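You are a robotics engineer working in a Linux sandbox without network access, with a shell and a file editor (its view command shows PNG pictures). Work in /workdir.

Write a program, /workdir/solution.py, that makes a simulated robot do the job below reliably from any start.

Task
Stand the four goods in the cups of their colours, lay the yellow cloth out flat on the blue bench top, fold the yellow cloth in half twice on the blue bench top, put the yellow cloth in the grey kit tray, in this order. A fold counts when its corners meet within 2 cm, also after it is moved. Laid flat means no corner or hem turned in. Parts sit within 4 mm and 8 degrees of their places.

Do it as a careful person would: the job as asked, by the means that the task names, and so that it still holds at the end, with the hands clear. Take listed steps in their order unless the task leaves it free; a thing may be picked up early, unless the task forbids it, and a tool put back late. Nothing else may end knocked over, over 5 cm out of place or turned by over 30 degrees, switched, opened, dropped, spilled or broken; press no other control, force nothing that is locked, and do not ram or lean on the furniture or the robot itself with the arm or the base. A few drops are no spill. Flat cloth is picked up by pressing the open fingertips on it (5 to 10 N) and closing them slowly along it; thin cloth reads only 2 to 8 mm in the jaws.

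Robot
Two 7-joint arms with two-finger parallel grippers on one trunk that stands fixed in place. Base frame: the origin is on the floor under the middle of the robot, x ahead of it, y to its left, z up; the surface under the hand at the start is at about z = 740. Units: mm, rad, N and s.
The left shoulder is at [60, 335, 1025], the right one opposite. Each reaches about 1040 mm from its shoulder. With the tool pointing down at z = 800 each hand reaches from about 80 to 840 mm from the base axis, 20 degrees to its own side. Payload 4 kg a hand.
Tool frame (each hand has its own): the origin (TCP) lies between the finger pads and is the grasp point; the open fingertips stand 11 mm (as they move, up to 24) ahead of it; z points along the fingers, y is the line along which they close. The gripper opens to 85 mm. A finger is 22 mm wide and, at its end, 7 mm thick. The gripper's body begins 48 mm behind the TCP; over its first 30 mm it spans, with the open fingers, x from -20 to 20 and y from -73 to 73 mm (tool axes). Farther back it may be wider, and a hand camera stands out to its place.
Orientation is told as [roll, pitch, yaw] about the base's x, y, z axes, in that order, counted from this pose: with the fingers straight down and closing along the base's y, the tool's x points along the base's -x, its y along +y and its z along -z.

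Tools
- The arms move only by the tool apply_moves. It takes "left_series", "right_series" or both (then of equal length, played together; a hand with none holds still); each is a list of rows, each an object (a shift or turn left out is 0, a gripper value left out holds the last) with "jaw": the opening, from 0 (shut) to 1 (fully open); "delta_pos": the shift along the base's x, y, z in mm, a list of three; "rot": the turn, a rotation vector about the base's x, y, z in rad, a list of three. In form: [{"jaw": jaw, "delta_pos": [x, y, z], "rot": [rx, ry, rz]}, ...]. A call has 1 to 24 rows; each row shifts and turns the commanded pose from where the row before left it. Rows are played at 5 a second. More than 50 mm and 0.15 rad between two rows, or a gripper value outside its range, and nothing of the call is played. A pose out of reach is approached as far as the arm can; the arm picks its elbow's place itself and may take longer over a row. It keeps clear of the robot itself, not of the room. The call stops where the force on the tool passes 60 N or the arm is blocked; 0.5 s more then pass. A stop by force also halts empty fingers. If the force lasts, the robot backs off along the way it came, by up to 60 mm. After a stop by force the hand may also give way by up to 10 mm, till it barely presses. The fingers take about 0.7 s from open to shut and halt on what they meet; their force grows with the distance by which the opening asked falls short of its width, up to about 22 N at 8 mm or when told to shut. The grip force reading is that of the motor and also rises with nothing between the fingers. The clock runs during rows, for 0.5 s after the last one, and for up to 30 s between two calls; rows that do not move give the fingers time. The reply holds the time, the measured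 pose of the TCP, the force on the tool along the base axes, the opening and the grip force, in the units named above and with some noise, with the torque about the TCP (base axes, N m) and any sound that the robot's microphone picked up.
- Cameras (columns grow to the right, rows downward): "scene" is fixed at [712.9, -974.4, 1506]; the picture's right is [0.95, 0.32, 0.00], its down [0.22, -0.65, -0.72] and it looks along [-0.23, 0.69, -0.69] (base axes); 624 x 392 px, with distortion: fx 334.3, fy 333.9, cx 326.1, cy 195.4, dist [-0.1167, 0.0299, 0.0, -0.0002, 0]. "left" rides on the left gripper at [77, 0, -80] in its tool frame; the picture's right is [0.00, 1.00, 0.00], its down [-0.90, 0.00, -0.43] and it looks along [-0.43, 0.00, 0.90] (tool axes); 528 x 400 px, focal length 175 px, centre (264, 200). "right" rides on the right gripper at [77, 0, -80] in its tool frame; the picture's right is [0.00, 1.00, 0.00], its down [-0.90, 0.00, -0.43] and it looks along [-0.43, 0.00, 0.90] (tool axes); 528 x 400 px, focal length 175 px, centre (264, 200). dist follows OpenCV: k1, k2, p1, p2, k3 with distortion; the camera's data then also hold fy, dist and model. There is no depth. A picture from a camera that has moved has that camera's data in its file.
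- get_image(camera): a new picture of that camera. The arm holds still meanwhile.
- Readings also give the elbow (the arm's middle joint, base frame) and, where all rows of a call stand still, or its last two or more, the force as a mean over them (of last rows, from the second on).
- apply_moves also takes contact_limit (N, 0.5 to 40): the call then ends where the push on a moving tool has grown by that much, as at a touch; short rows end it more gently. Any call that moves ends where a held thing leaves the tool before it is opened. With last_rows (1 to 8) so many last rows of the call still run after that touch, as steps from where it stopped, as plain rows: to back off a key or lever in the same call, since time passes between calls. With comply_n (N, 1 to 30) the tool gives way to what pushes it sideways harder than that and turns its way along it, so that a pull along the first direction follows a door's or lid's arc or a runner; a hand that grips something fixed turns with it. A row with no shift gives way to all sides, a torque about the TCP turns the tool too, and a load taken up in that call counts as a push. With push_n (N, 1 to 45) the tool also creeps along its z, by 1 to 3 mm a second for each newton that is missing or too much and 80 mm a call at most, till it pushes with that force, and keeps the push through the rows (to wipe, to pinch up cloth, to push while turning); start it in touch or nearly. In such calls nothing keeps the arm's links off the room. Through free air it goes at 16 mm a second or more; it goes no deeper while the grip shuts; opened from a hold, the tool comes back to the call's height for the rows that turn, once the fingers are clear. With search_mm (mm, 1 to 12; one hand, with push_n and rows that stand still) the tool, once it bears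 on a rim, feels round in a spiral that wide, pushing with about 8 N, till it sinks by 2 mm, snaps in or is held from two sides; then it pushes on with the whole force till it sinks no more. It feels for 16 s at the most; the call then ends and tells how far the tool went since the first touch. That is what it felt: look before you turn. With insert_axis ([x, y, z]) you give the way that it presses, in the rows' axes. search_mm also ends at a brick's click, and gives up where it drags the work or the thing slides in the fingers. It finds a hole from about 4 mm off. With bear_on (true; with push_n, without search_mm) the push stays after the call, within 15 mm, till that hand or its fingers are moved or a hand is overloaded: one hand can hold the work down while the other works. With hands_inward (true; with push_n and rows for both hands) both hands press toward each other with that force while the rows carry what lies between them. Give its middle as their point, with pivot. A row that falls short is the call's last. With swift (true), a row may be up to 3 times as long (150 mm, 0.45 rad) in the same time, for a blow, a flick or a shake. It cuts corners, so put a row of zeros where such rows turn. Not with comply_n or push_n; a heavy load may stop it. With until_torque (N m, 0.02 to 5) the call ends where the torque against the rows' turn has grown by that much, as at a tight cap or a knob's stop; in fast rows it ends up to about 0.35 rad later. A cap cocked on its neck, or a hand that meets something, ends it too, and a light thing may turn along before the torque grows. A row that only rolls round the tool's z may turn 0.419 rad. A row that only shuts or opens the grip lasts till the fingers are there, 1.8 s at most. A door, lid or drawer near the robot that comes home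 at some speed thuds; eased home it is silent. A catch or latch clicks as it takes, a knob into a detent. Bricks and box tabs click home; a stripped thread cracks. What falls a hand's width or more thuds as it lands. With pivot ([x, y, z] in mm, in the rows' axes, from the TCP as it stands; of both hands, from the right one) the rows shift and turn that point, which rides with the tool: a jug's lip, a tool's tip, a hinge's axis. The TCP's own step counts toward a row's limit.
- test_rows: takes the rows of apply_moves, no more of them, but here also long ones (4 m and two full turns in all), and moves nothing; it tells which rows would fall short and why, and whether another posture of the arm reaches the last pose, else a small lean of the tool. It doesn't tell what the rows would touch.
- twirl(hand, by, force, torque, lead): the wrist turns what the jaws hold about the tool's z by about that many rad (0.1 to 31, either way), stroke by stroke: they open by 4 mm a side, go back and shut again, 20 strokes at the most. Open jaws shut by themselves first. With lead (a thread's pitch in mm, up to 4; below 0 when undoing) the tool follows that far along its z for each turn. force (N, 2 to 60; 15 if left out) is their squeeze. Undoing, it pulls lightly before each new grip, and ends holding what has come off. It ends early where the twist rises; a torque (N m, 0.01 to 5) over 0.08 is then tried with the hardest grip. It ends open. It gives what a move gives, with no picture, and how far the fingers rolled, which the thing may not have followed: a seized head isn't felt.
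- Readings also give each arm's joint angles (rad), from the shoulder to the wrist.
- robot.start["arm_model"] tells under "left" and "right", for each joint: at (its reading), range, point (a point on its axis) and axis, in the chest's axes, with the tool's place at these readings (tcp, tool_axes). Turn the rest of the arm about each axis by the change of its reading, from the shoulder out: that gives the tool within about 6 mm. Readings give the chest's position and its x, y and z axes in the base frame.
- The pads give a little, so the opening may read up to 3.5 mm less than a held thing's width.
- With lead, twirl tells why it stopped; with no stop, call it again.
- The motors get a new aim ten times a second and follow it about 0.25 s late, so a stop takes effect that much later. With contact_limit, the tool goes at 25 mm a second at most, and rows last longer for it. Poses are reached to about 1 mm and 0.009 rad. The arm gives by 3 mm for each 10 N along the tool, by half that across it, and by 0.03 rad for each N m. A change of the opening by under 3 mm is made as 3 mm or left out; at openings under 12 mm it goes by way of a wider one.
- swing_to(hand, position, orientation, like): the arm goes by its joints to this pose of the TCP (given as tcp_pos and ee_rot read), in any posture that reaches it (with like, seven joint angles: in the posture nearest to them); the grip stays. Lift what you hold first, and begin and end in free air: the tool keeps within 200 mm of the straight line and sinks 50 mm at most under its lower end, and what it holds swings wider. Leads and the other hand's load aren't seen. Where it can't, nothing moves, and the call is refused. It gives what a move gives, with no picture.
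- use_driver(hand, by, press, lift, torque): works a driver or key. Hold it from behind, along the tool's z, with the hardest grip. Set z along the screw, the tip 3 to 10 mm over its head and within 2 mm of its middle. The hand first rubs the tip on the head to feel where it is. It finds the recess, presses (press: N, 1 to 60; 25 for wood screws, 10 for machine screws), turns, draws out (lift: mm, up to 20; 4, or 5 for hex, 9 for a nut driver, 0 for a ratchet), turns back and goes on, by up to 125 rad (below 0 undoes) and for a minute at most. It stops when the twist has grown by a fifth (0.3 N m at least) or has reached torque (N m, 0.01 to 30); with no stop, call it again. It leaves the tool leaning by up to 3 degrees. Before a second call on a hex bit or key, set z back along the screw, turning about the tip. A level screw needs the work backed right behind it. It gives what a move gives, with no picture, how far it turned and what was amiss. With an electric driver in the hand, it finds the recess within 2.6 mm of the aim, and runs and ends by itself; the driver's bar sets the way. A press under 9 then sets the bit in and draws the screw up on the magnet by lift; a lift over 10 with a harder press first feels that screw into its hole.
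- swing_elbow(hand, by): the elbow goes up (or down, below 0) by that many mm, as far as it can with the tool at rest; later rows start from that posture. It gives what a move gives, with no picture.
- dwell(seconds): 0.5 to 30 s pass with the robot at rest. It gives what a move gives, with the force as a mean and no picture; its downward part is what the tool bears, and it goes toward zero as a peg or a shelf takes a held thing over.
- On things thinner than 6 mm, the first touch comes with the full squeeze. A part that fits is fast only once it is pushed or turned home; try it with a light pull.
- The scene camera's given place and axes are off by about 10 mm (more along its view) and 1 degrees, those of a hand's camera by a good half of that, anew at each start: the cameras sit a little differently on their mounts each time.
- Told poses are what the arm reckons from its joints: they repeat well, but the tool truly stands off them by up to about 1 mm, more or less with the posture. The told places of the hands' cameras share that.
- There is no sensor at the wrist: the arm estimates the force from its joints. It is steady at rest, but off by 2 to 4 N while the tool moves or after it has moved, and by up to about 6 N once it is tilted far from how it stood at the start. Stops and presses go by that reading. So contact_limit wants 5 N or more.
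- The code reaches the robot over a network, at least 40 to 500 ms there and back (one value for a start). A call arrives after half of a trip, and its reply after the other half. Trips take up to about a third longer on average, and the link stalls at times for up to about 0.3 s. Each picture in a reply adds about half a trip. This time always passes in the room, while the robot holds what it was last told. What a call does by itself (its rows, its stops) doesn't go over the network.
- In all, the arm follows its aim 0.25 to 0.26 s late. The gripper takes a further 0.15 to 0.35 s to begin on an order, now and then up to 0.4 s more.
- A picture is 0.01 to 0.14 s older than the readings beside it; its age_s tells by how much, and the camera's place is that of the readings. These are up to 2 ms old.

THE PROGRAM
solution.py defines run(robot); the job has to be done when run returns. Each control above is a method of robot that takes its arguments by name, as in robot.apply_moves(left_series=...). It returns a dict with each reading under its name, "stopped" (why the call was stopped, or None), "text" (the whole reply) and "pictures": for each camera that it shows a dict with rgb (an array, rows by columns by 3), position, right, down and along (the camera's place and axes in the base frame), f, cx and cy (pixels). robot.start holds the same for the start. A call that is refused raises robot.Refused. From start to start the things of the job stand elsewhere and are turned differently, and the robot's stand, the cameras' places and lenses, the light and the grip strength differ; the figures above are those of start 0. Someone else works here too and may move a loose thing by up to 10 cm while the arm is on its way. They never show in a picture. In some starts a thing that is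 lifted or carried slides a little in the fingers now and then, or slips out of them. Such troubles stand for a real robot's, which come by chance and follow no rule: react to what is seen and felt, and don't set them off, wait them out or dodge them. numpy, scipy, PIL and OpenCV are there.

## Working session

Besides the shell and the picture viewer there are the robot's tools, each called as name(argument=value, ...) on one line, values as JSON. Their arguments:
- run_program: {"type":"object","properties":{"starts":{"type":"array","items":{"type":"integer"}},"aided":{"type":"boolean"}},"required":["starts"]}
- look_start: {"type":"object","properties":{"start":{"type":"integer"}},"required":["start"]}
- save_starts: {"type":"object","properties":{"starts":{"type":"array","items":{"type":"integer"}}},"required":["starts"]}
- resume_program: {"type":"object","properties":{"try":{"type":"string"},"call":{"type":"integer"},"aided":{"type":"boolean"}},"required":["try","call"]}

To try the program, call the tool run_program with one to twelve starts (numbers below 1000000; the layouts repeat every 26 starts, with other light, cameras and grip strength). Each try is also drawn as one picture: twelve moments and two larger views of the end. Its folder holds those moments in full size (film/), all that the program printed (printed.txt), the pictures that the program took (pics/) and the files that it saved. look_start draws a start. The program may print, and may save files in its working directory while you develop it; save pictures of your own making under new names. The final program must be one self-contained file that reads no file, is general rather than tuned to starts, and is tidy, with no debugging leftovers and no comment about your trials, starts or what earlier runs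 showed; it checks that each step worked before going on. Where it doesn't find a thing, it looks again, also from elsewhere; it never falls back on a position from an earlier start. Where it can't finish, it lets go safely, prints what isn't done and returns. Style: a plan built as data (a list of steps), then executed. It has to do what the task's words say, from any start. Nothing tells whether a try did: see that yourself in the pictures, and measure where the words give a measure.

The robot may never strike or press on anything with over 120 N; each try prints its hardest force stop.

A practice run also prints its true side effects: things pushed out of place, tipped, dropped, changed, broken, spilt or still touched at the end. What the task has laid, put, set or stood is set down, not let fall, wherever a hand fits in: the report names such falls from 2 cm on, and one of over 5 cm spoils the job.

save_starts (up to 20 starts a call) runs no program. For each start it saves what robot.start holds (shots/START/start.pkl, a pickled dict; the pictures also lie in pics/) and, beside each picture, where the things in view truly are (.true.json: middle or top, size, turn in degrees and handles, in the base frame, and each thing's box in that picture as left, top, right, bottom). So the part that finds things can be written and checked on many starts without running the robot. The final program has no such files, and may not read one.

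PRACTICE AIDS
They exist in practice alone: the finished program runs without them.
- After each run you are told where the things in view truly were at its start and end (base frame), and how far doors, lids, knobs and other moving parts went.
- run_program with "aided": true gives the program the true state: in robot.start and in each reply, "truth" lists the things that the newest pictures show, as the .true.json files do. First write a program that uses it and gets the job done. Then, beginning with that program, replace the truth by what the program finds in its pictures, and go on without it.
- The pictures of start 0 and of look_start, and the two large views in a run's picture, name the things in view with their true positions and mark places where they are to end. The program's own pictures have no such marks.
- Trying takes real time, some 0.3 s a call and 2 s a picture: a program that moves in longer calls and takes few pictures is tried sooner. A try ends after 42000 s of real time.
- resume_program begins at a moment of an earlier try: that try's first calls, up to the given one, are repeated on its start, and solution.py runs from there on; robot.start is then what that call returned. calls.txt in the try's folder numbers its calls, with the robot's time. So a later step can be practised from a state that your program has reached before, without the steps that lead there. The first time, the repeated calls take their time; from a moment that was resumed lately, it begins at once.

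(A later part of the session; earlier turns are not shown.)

```bash
cd /workdir && wc -l src/*.py && ls exp dev && cat dev/build.sh
```

```text
    65 src/10_head.py
   220 src/20_arms.py
   124 src/30_views.py
   186 src/40_scene.py
   168 src/45_goods_seen.py
   196 src/50_job.py
   106 src/60_goods.py
   166 src/62_goods_plan.py
   228 src/64_goods_move.py
   133 src/70_cloth_seen.py
   244 src/72_cloth_hands.py
   157 src/73_smooth.py
   176 src/74_spread.py
   112 src/76_fold.py
    43 src/90_plan.py
  2324 total
dev:
base0.py
build.sh
cal0.py
cal1.py
col0.py
crop.py
cstat.py
e_pic.pkl
e_tcp.pkl
fix005.pkl
folds.py
hook.py
ik.pkl
ik2.py
ikdata.py
ikfit.py
lib.py
lim.py
mkstate.py
mock.py
mont.py
pics.py
pleats.py
prof0.py
res.sh
rs.sh
seq.py
show.py
side.py
story.py
sum.sh
summ.py
t48.py
t49.py
t50.py
t51.py
t52.py
t53.py
t_blunt.py
t_cal.py
t_catch.py
t_comf.py
t_fallen.py
t_flat.py
t_hang.py
t_hang2.py
t_hover.py
t_kind.py
t_loc.py
t_match.py
t_out.py
t_pic.py
t_plan.py
t_pleat.py
t_policy.py
t_prof.py
t_sag.py
t_seat.py
t_slide.py
t_stage.py
t_stroke.py
t_tilt.py
t_tr.py
tile.py
tops.py
tr.py
var.sh
vd.sh
vp.sh
vs.sh
worst.py
zoom.py

exp:
base.py
d1.py
dbg.py
e1.py
f2.py
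m1.py
m2.py
m3.py
m4.py
m5.py
m6.py
pic.py
r0.py
r1.py
r2.py
r3.py
r4.py
r5.py
r6.py
s1.py
s2.py
state.py
v1.py
v2.py
v3.py
v4.py
v5.py
var.py
#!/bin/bash
# usage: build.sh [extra files inserted before the hook]
cd /workdir; (for f in src/*.py "$@" dev/hook.py; do cat $f; echo; echo; done) > solution.py; python3 -m py_compile solution.py
```

```bash
cd /workdir && cat src/76_fold.py src/90_plan.py
```

```text
# ---------------------------------------------------------------- folding the cloth and stowing it

def plan_fold(job, grips, lays_for, allowance=0.0):
    """The lift by grips at both ends of the new crease, or None if the arms cannot make it. The half that comes
    to lie below has the longer way round the bend at the fingers, and gets the allowance for it."""
    hold, lay, comfort = best_hold(job, grips, lays_for)
    debug("comfort", comfort)
    shift = -allowance / 2 * along(heading(lay.direction) + hold.heading - lay.heading)
    hold = Hold({hand: grip._replace(xy=grip.xy + shift) for hand, grip in hold.grips.items()})
    return Lift("fold", hold, lay, (CLOTH - grips[0].opening) / 2 + 15) if comfort >= 0 else None


def plan_first_fold(job):
    """Turned in the air by most of a quarter turn, the cloth lies right for both hands at the next fold."""
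    def handy(ends, direction):
        return sum(np.maximum(np.linalg.norm(ends - 55 * direction - SHOULDER[hand][:2], axis=1) - 690, 0)
                   for hand in HANDS)

    sides = np.roll(job.cloth.frame, -1, 0) - job.cloth.frame
    grips = side_grips(job.cloth, int(abs(sides[0, 1]) > abs(sides[1, 1])), 0.5, 12.0, min(VAR["w1"] + 20 * job.missed_folds, 78.0))
    return plan_fold(job, grips, lambda hold: plan_lays(job, [0.35], hold.span, CLOTH, [270, 240], wish=handy))


def plan_second_fold(job):
    """At the open side the fingertips stand level and well inside the edges, so that they hold both layers;
    the hand at the first crease leans out of the way. The new crease comes to lie toward the robot."""
    def by_the_tray(ends, _):
        return 0.4 * np.linalg.norm(ends - job.tray.point(CLOTH_BAY, 0) - [10, 310], axis=1)

    grips = []
    for way, inset, splay, delay in ((-job.crease, 25.0, 0.0, VAR["lead"]), (job.crease, 17.0, 0.33, 0)):
        point, inward = job.cloth.side_point(job.cloth.side_toward(way))
        grips.append(Grip(point + inset * inward, heading(inward), VAR["w2"], splay=splay, delay=delay))
    return plan_fold(job, grips, lambda hold: plan_lays(job, [np.pi / 2], hold.span, CLOTH / 2, [250, 220], [1], by_the_tray), VAR["allow"])


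def has_size(outline, length, width):
    sides = np.sort(outline.sides)
    debug("size?", outline.spread, outline.sides, outline.corner_gaps, outline.raggedness)
    return np.abs(sides - [width, width, length, length]).max() < 25


def fold(job, lift, push, tilt, length, width):
    """Lift the cloth so that it hangs in two equal halves, lay it down like that, and check its new size."""
    if not lift:
        raise Trouble("the cloth lies out of reach")
    _, hold, lay, hanging = lift
    debug_hold(hold, lay)
    if not pinch(job, hold, push):
        job.missed_folds += 1
        raise Trouble("the fingers missed the cloth")
    # The fingertips slide a little as they press; any pull between them would draw the inner layer out.
    hold = Hold({hand: grip._replace(xy=job.arms.tip(hand)[:2]) for hand, grip in hold.grips.items()})
    hold.slack = VAR["slack"] * (push > LIGHT_PUSH)
    hang_and_lay(job, hold, lay, hanging, 9.0 + 5 * tilt, tilt)
    open_hands(job, {hand: 28 * lay.direction for hand in HANDS}, 50.0 - 40 * tilt)
    job.go({hand: Pose(job.arms.pos(hand) + at(SIDE[hand] * 50 * along(lay.heading), 50.0)) for hand in HANDS})
    job.cloth_place, job.crease = lay.end - 55 * lay.direction, lay.direction
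    look_at_cloth(job, "folded")
    if not has_size(job.cloth, length, width):
        raise Trouble("the fold is uneven")


def fold_once(job):
    fold(job, plan_first_fold(job), LIGHT_PUSH, 0.0, CLOTH, CLOTH / 2)


def fold_again(job):
    fold(job, plan_second_fold(job), FIRM_PUSH, VAR["tilt"], CLOTH / 2, CLOTH / 2)


def slide_cloth(job, goal, facing_way):
    """Press the open fingertips on the folded cloth and slide it, as it is, until its middle is at the goal
    and its crease faces this way."""
    outline = job.cloth
    angle = wrap(heading(facing_way) - heading(-outline.side_point(outline.side_toward(job.crease))[1]))
    options = [[reaching(hand, at(xy, BENCH_Z + 7), yaw + by, 70.0, level=True) for xy, by in ((outline.middle, 0), (goal, angle))]
               + [hand] for hand in HANDS for yaw in np.arange(8) * np.pi / 4]
    first, last, hand = max(options, key=lambda option: min(
        roll_room(option[2], option[:2]), 3 * clearance(job, option[:2]), 60 + 10 * SIDE[option[2]]) - 400 * sum(map(slant, option[:2])))
    approach(job, {hand: first})
    job.go({hand: Pose(), "rows": 3}, push_n=5.0)
    job.go({hand: Pose(last.pos + job.arms.pos(hand) - first.pos, last.rot), "step": 15}, push_n=5.0)
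    job.go({hand: Pose(job.arms.pos(hand) + 60 * UP)})
    job.cloth_place, job.crease = goal, facing_way
    look_at_cloth(job, "turned")


def stow_cloth(job):
    """Slide the folded cloth beside the tray, take it deep by its crease and draw it straight over the wall into the bay."""
    job.go({"left": PARKED["left"]})
    find_tray(job)
    bay, entry = job.tray.point(CLOTH_BAY, 0), along(job.tray.yaw - np.pi / 2)
    slide_cloth(job, bay - 250 * entry, entry)
    edge, inward = job.cloth.side_point(job.cloth.side_toward(entry))
    hold = Hold({CARRIER: Grip(edge + 11 * inward, heading(-inward) + np.pi / 2, 62.0, 31 * inward)})
    debug_hold(hold, Lay(bay, entry, 0, 0), "stow")
    if not pinch(job, hold, VAR["stow"]):
        raise Trouble("the fingers missed the cloth")
    way = [(hold.middle + 15 * entry, 30, 0.06, 20), (bay - 135 * entry, 100, 0.18, 20), (bay - 60 * entry, 100, 0.3, 20),
           (bay + 18 * entry, 32, 0.3, 20), (bay + 43 * entry, 20, 0.3, 12)]
    job.go(*({CARRIER: reaching(CARRIER, at(xy, BENCH_Z + height), job.tray.yaw, 0.0, -tilt * entry), "step": step}
             for xy, height, tilt, step in way))
    debug_look(job, hold, "towed")
    open_hands(job, {CARRIER: 18 * entry}, 30.0)
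    job.cloth, whole = trace_cloth(job.look_from(CARRIER, viewpoint(CARRIER, bay, 930.0, facing(CARRIER, bay, 0.5))), TRAY_FLOOR_Z + 5)
    debug_tell(job, "stowed", job.cloth)
    if not job.cloth or job.tray.distance(job.cloth.points).max() > 0:
        raise Trouble("the cloth is not all in the tray")
    job.cloth_place = job.cloth.middle
    if not has_size(job.cloth, CLOTH / 2, CLOTH / 2):
        raise Trouble("the folds have shifted")
# ---------------------------------------------------------------- the plan

def stand_clear(job):
    """Check that the goods still stand in their cups, and take the hands away."""
    check_cups(job)
    if len(job.seated) < len(GOODS):
        stand_goods(job)
    job.shift(PARKED)


# After trouble in a step, the hands let go by its release, and the plan goes on so many steps back.
Step = namedtuple("Step", "title action release back tries")

PLAN = [
    Step("find the bench and the tray", get_bearings, Job.unwind, back=0, tries=2),
    Step("stand the four goods in their cups", stand_goods, free_carrier, back=0, tries=3),
    Step("lay the cloth out flat", spread_cloth, free_hands, back=0, tries=2),
    Step("fold the cloth in half", fold_once, free_hands, back=1, tries=5),
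    Step("fold the cloth in half again", fold_again, free_hands, back=2, tries=4),
    Step("put the cloth in the tray", stow_cloth, free_hands, back=3, tries=3),
    Step("check the tray and stand clear", stand_clear, free_carrier, back=0, tries=2),
]


def run(robot):
    job, index, failures = Job(robot), 0, [0] * len(PLAN)
    while index < len(PLAN):
        step = PLAN[index]
        try:
            step.action(job)
            note(f"Done: {step.title}.")
            index += 1
        except Trouble as trouble:
            note(f"Could not {step.title}: {trouble}.")
            with contextlib.suppress(Trouble):
                step.release(job)
            failures[index] += 1
            if failures[index] == step.tries:
                with contextlib.suppress(Trouble):
                    job.shift(PARKED)
                note("Not done: " + "; ".join(step.title for step in PLAN[index:]) + ".")
                return
            index -= step.back
```

```bash
cd /workdir && cat src/10_head.py src/20_arms.py src/30_views.py
```

```text
"""Stand four goods in their cups, spread a cloth, fold it twice and lay it in the tray.

Lengths are in mm and angles in rad, in the robot's base frame unless said otherwise.
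The job is the list PLAN at the end of this file; run() works through it.
"""
import contextlib
import itertools
from collections import namedtuple
from functools import cached_property

import cv2
import numpy as np
from scipy.ndimage import gaussian_filter1d, map_coordinates, minimum_filter1d
from scipy.optimize import least_squares
from scipy.spatial.transform import Rotation

HANDS = ("left", "right")
SIDE = {"left": 1.0, "right": -1.0}
UP = np.array([0.0, 0.0, 1.0])
BENCH_Z = 740.0


class Trouble(Exception):
    """A step cannot go on as planned."""


def note(*words):
    """Tell how the job is going."""
    print(*words)


def norm(v):
    return float(np.linalg.norm(v))


def unit(v):
    v = np.asarray(v, float)
    return v / max(norm(v), 1e-9)


def wrap(angle):
    return (angle + np.pi) % (2 * np.pi) - np.pi


def heading(v):
    return float(np.arctan2(v[1], v[0]))


def along(angle):
    return np.array([np.cos(angle), np.sin(angle)])


def across(v):
    """A level vector turned a quarter turn to the left."""
    return np.array([-v[1], v[0]])


def at(xy, z):
    """Level coordinates (one point or many) raised to a height."""
    xy = np.asarray(xy, float)[..., :2]
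    return np.concatenate([xy, np.broadcast_to(np.asarray(z, float)[..., None], xy.shape[:-1] + (1,))], -1)


def turn(rotvec):
    return Rotation.from_rotvec(rotvec).as_matrix()
# ---------------------------------------------------------------- arms

FINGERS_DOWN = np.diag([-1.0, 1.0, -1.0])
JAW_MAX = 85.0
UPPER_ARM, FOREARM, WRIST_TO_TCP = 421.0, 314.0, 309.5
SHOULDER = {hand: np.array([60.0, 335.0 * SIDE[hand], 1025.0]) for hand in HANDS}

Pose = namedtuple("Pose", "pos rot jaw", defaults=(None, None, None))
Posture = namedtuple("Posture", "elbow wrist span bend roll")


def fingertip(opening):
    """How far the fingertips stand ahead of the TCP; they swing forward as they shut."""
    return np.sqrt(57.5 ** 2 - (opening / 2 - 5.5) ** 2) - 33.0


def tool(yaw, pitch=0.0, lean=(0.0, 0.0)):
    """Tool axes: pitched about the closing line, turned by yaw, then leant so that the fingers
    point toward the level vector lean, by its length."""
    return turn([lean[1], -lean[0], 0.0]) @ turn(UP * yaw) @ turn([0.0, pitch, 0.0]) @ FINGERS_DOWN


def yaw_of(rot):
    return heading(rot[:, 1]) - np.pi / 2


def posture(hand, pos, rot):
    """Roughly how the arm stands at a pose, with the elbow up."""
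    wrist = pos - WRIST_TO_TCP * rot[:, 2] - SHOULDER[hand]
    span = min(norm(wrist), UPPER_ARM + FOREARM - 1.0)
    out = unit(wrist)
    ahead = (span ** 2 + UPPER_ARM ** 2 - FOREARM ** 2) / (2 * span)
    elbow = ahead * out + np.sqrt(max(UPPER_ARM ** 2 - ahead ** 2, 0.0)) * unit(UP - out * out[2])
    forearm = unit(span * out - elbow)
    hinge = unit(np.cross(forearm, rot[:, 2]))
    roll = np.arctan2(-SIDE[hand] * hinge @ rot[:, 0], -hinge @ rot[:, 1])
    bend = np.arccos(np.clip(forearm @ rot[:, 2], -1, 1))
    return Posture(SHOULDER[hand] + elbow, SHOULDER[hand] + wrist, norm(wrist), float(bend), float(roll))


def ease(hand, pos, rot):
    """How far a pose lies inside the arm's comfortable range, in mm (below 0: outside it)."""
    _, _, span, bend, roll = posture(hand, pos, rot)
    return min(722.0 - span, span - 275.0, 200 * (1.92 - bend), 200 * (bend - 0.3), 200 * (2.95 - abs(roll)))


def roll_room(hand, poses):
    """Like ease, for the wrist's roll on the way through several poses."""
    return 200 * (2.95 - np.abs(np.unwrap([posture(hand, pose.pos, pose.rot).roll for pose in poses])).max())


def arm_gap(poses):
    """Roughly the least distance between the two arms."""
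    balls = []
    for hand, pose in poses.items():
        elbow, wrist = posture(hand, pose.pos, pose.rot)[:2]
        middles = np.r_[np.linspace(pose.pos - 60 * pose.rot[:, 2], wrist, 7), np.linspace(wrist, elbow, 8),
                        pose.pos + np.array([[75.0, 0, -87], [62, 0, -150]]) @ pose.rot.T]
        balls.append((middles, np.r_[60, 60, 60, 62, 66, 70, 70, [60] * 8, 36, 45]))
    (a, radii_a), (b, radii_b) = balls
    return float((np.linalg.norm(a[:, None] - b, axis=2) - radii_a[:, None] - radii_b).min())


def drawn_in(hand, pose):
    """The pose moved level toward the shoulder as far as the arm's length requires."""
    wrist = pose.pos - WRIST_TO_TCP * pose.rot[:, 2] - SHOULDER[hand]
    excess = norm(wrist[:2]) - np.sqrt(max(728.0 ** 2 - wrist[2] ** 2, 0.0))
    return pose._replace(pos=pose.pos - max(excess, 0.0) * unit(at(wrist, 0.0)))


class Chain:
    """One arm's joints. It follows a path with the least joint motion, so its elbow wanders."""

    def __init__(self, model, chest):
        self.at, self.ranges, self.points, self.axes, self.tcp = (np.array(model[key], float)
                                                                  for key in ("at", "range", "point", "axis", "tcp"))
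        self.chest = np.array(chest, float)

    def frames(self, joints):
        """A point on each joint's axis, these axes, and the TCP."""
        rot, shift, points, axes = np.eye(3), self.chest, [], []
        for point, axis, own in zip(self.points, self.axes, turn(self.axes * (joints - self.at)[:, None])):
            points.append(rot @ point + shift)
            axes.append(rot @ axis)
            rot = rot @ own
            shift = points[-1] - rot @ point
        return np.array(points), np.array(axes), rot @ self.tcp + shift

    def after(self, joints, row):
        """The joints after a row."""
        for _ in range(3):
            points, axes, tcp = self.frames(joints)
            jacobian = np.c_[np.cross(axes, tcp - points) / 1000, axes]
            twist = np.r_[np.divide(row["delta_pos"], 1000), row["rot"]] / 3
            joints = joints + jacobian @ np.linalg.solve(jacobian.T @ jacobian + 1e-5 * np.eye(6), twist)
        return joints

    def strays(self, joints, wall):
        """Whether the elbow should be brought back to its highest place: near the side wall or a joint's end,
        or when it has swung far, the hand is in free air and the upper arm would not then stand upright."""
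        points, _, tcp = self.frames(joints)
        elbow, out = points[3] - points[1], unit(points[5] - points[1])
        aside = elbow - (elbow @ out) * out
        top = unit(UP - out * out[2])
        highest, swivel = elbow - aside + norm(aside) * top, np.arccos(np.clip(unit(aside) @ top, -1, 1))
        if points[3][1] > wall - 85 and elbow[1] > highest[1] + 20:
            return True
        if np.abs(self.ranges - joints[:, None]).min() < 0.1 and swivel > 0.15:
            return True
        return swivel > 0.35 and norm(aside) > 90 and tcp[2] > BENCH_Z + 85 and highest[:2] @ unit(out[:2]) > 110


class Arms:
    """Moves the hands along straight legs between absolute poses and keeps the latest readings."""

    def __init__(self, robot):
        self.robot = robot
        self.state = robot.start
        self.chains = {hand: Chain(self.state["arm_model"][hand], self.state["chest position"]) for hand in HANDS}
        self.side_wall, self.cramped = np.inf, set()

    def pos(self, hand):
        return np.array(self.state[hand + "_tcp_pos"], float)

    def rot(self, hand):
        return Rotation.from_euler("xyz", self.state[hand + "_ee_rot"]).as_matrix() @ FINGERS_DOWN

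    def opening(self, hand):
        return float(self.state[hand + "_gripper_width"])

    def tip(self, hand):
        return self.pos(hand) + self.rot(hand)[:, 2] * fingertip(self.opening(hand))

    def force(self, hand):
        return np.array(self.state.get(hand + "_mean force", self.state[hand + "_contact_force"]), float)

    def call(self, control, **arguments):
        try:
            self.state = getattr(self.robot, control)(**arguments)
        except self.robot.Refused as refusal:
            raise Trouble(f"{control} was refused: {refusal}") from refusal
        return self.state

    @staticmethod
    def _turns(hand, start, goal, joint):
        """Split a change of orientation into a roll about the tool's axis, taken the way round that
        the last joint allows from its present angle, and a tilt."""
        tilt = np.cross(start.rot[:, 2], goal.rot[:, 2])
        tilt = unit(tilt) * np.arctan2(norm(tilt), start.rot[:, 2] @ goal.rot[:, 2])
        rest = start.rot.T @ turn(-tilt) @ goal.rot
        roll = np.arctan2(rest[1, 0], rest[0, 0])
        if abs(roll) > 0.7:
            change = posture(hand, goal.pos, goal.rot).roll - joint
            roll += 2 * np.pi * np.round((SIDE[hand] * change - roll) / (2 * np.pi))
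        return roll, tilt

    def trace(self, legs):
        """The poses, row by row, of legs given as dicts: hand -> Pose, 'step' (mm a row), 'rows' (at least)."""
        hands = [hand for hand in HANDS if any(hand in leg for leg in legs)]
        path = {hand: [Pose(self.pos(hand), self.rot(hand))] for hand in hands}
        joints = {hand: self.state[hand + "_joint angles"][6] for hand in hands}
        for leg in legs:
            count, changes = leg.get("rows", 1), {}
            for hand in hands:
                start, goal = path[hand][-1], leg.get(hand, Pose())
                goal = Pose(start.pos if goal.pos is None else np.asarray(goal.pos, float),
                            start.rot if goal.rot is None else goal.rot, goal.jaw)
                roll, tilt = self._turns(hand, start, goal, joints[hand])
                joints[hand] += SIDE[hand] * roll
                changes[hand] = start, goal, roll, tilt
                count = max(count, int(np.ceil(norm(goal.pos - start.pos) / leg.get("step", 48.0))),
                            int(np.ceil(np.hypot(roll, norm(tilt)) / 0.145)))
            for count in itertools.count(count):
                rows = {hand: [drawn_in(hand, Pose(start.pos + share * (goal.pos - start.pos),
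                                                   turn(share * tilt) @ start.rot @ turn(UP * share * roll), goal.jaw))
                               for share in np.arange(1, count + 1) / count]
                        for hand, (start, goal, roll, tilt) in changes.items()}
                if all(norm(a.pos - b.pos) < 49.5 for h in hands for a, b in zip(path[h][-1:] + rows[h], rows[h])):
                    break
            for hand in hands:
                path[hand] += rows[hand]
        return path

    def _steady_rows(self, hand, rows, least):
        """How many of the rows, and at least so many, can be played before the elbow strays."""
        joints = np.array(self.state[hand + "_joint angles"], float)
        for count, row in enumerate(rows):
            if count >= least and self.chains[hand].strays(joints, self.side_wall):
                return count
            joints = self.chains[hand].after(joints, row)
        return len(rows)

    def move(self, *legs, **options):
        """Play the legs, and raise the elbows on the way where they stray. Returns why the robot stopped
        or fell short, or None."""
        series = {}
        for hand, poses in self.trace(legs).items():
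            rows = series[hand] = []
            for before, after in zip(poses, poses[1:]):
                rows.append({"delta_pos": (after.pos - before.pos).tolist(),
                             "rot": Rotation.from_matrix(after.rot @ before.rot.T).as_rotvec().tolist()})
                if after.jaw is not None:
                    rows[-1]["jaw"] = float(np.clip(after.jaw / JAW_MAX, 0.0, 1.0))
        least = dict.fromkeys(series, 24 if options else 1)
        while total := len(next(iter(series.values()))):
            size = int(np.ceil(total / np.ceil(total / 24)))
            steady = {hand: self._steady_rows(hand, rows[:size], least[hand]) for hand, rows in series.items()}
            count = min(steady.values())
            reply = self.call("apply_moves", **{hand + "_series": rows[:count] for hand, rows in series.items()}, **options)
            short = [key for key in reply if "out of reach" in key]
            self.cramped |= {key.split()[0] for key in short}
            if reply["stopped"] or short:
                return reply["stopped"] or short[0]
            for hand in series:
                if steady[hand] < min(size, count + 3):
                    if self.call("swing_elbow", hand=hand, by=200.0)["stopped"]:
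                        return self.state["stopped"]
                    least[hand] = 2 if norm(np.subtract(self.state[hand + "_elbow"], reply[hand + "_elbow"])) > 10 else 8
                series[hand] = series[hand][count:]
        return None
# ---------------------------------------------------------------- pictures

BENCH_COLOUR = np.array([88.0, 116.0, 142.0])
# Hue (degrees), half width of the hue band, least saturation.
HUES = {"red": (1, 12, 0.42), "orange": (24, 10, 0.45), "yellow": (52, 16, 0.3), "teal": (180, 15, 0.5),
        "blue": (210, 12, 0.24), "purple": (263, 24, 0.38)}


def sample(image, pixels):
    """Bilinear values of a picture or mask at (column, row) positions."""
    where = [pixels[..., 1], pixels[..., 0]]
    if image.ndim == 3:
        return np.stack([sample(image[..., k], pixels) for k in range(image.shape[2])], -1)
    return map_coordinates(image, where, order=1, mode="nearest", output=np.float32)


def disc(radius):
    return cv2.getStructuringElement(cv2.MORPH_ELLIPSE, (2 * radius + 1, 2 * radius + 1))


class Camera:
    """A hand's camera: its told mount, its colour balance and the correction found by calibration
    (shift and turn in its own axes, and the relative error of the focal length)."""

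    def __init__(self, picture, tcp):
        self.mount = np.array([picture[k] for k in ("right", "down", "along")]) @ (picture["position"] - tcp)
        self.fix = np.zeros(7)
        self.gain = np.ones(3, np.float32)

    def balance(self, picture):
        """Scale the colours so that the bench top gets its usual blue."""
        hsv = cv2.cvtColor(picture["rgb"].astype(np.float32) / 255, cv2.COLOR_RGB2HSV)
        bluish = (np.abs(hsv[..., 0] - 210) < 18) & (hsv[..., 1] > 0.17) & (hsv[..., 2] > 0.25)
        if bluish.sum() > 2000:
            bluish &= hsv[..., 1] > 0.75 * np.percentile(hsv[..., 1][bluish], 90)
            self.gain = (BENCH_COLOUR / np.median(picture["rgb"][bluish], 0)).astype(np.float32)


class View:
    """One picture of a hand's camera with the pose it was taken from."""

    def __init__(self, hand, camera, picture, tcp):
        self.hand, self.camera, self.tcp = hand, camera, np.array(tcp, float)
        self.told_axes = np.array([picture[k] for k in ("right", "down", "along")], float)
        self.told_focal, self.centre = picture["f"], np.array([picture["cx"], picture["cy"]], float)
        rgb = picture["rgb"]
        if np.any(picture.get("dist", 0)):
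            lens = np.array([[picture["f"], 0, picture["cx"]], [0, picture["fy"], picture["cy"]], [0, 0, 1]])
            square = lens.copy()
            square[1, 1] = picture["f"]
            rgb = cv2.undistort(rgb, lens, np.asarray(picture["dist"], float), None, square)
        self.rgb = rgb.astype(np.float32) * camera.gain / 255
        self.size = np.array(rgb.shape[1::-1])
        self._masks = {}

    def frame(self, fix=None):
        fix = self.camera.fix if fix is None else fix
        return (self.tcp + (self.camera.mount + fix[:3]) @ self.told_axes,
                turn(-fix[3:6]) @ self.told_axes, self.told_focal * (1 + fix[6]))

    @property
    def eye(self):
        return self.frame()[0]

    def project(self, points, fix=None):
        eye, axes, focal = self.frame(fix)
        local = (points - eye) @ axes.T
        return local[..., :2] / np.maximum(local[..., 2:], 1.0) * focal + self.centre

    def on_level(self, pixels, z, fix=None):
        """Where the rays through pixels meet the level z."""
        eye, axes, focal = self.frame(fix)
        rays = at((np.asarray(pixels, float) - self.centre) / focal, 1.0) @ axes
        return eye[:2] + rays[..., :2] * ((z - eye[2]) / np.minimum(rays[..., 2], -0.02))[..., None]

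    def inside(self, pixels, border=2):
        return np.all((pixels >= border) & (pixels <= self.size - 1 - border), -1)

    @cached_property
    def hsv(self):
        return cv2.cvtColor(cv2.GaussianBlur(self.rgb, (0, 0), 0.7), cv2.COLOR_RGB2HSV)

    def mask(self, colour):
        if colour not in self._masks:
            hue, width, least = HUES[colour]
            h, s, v = cv2.split(self.hsv)
            self._masks[colour] = ((np.abs((h - hue + 180) % 360 - 180) < width) & (s > least)
                                   & (v > (0.2 if colour == "blue" else 0.12))).astype(np.uint8)
        return self._masks[colour]

    @cached_property
    def backdrop(self):
        """Mask of greys that are neither as dark as the fingers nor as light as a label."""
        _, s, v = cv2.split(self.hsv)
        return ((s < 0.3) & (v > 0.14) & (v < 0.5)).astype(np.uint8)

    def fill(self, points, grow=0):
        """Mask of the convex hull of points in space."""
        image = np.zeros(self.size[::-1], np.uint8)
        pixels = np.clip(self.project(points.reshape(-1, 3)), -4000, 4000)
        cv2.fillConvexPoly(image, cv2.convexHull(np.round(pixels * 8).astype(np.int32)), 1, shift=3)
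        return cv2.dilate(image, disc(grow)) if grow else image

    def outline(self, mask):
        """Points on the border of a mask, moved to where the colour is half way between both sides,
        and their outward normals."""
        contours = cv2.findContours(mask, cv2.RETR_EXTERNAL, cv2.CHAIN_APPROX_NONE)[0]
        points = np.concatenate([c[:, 0] for c in contours if len(c) > 8] + [np.zeros((0, 2))]).astype(float)
        points = points[self.inside(points, 5)]
        soft = cv2.GaussianBlur(mask.astype(np.float32), (0, 0), 1.5)
        normals = -np.stack([sample(cv2.Sobel(soft, cv2.CV_32F, *k), points) for k in ((1, 0), (0, 1))], 1)
        normals /= np.linalg.norm(normals, axis=1, keepdims=True) + 1e-6
        steps = np.linspace(-2.5, 3.5, 13)
        colours = sample(self.rgb, points[:, None] + steps[:, None] * normals[:, None])
        colours -= colours.mean(2, keepdims=True)
        contrast = colours[:, :2].mean(1) - colours[:, -2:].mean(1)
        share = np.einsum("nsk,nk->ns", colours - colours[:, -2:].mean(1, keepdims=True), contrast)
        share = np.clip(share / ((contrast ** 2).sum(1, keepdims=True) + 1e-6), 0, 1)
        return points + normals * (steps[0] - 0.25 + 0.5 * share.sum(1))[:, None], normals


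def circle(count):
    angles = np.arange(count) * 2 * np.pi / count
    return np.stack([np.cos(angles), np.sin(angles)], 1)
```

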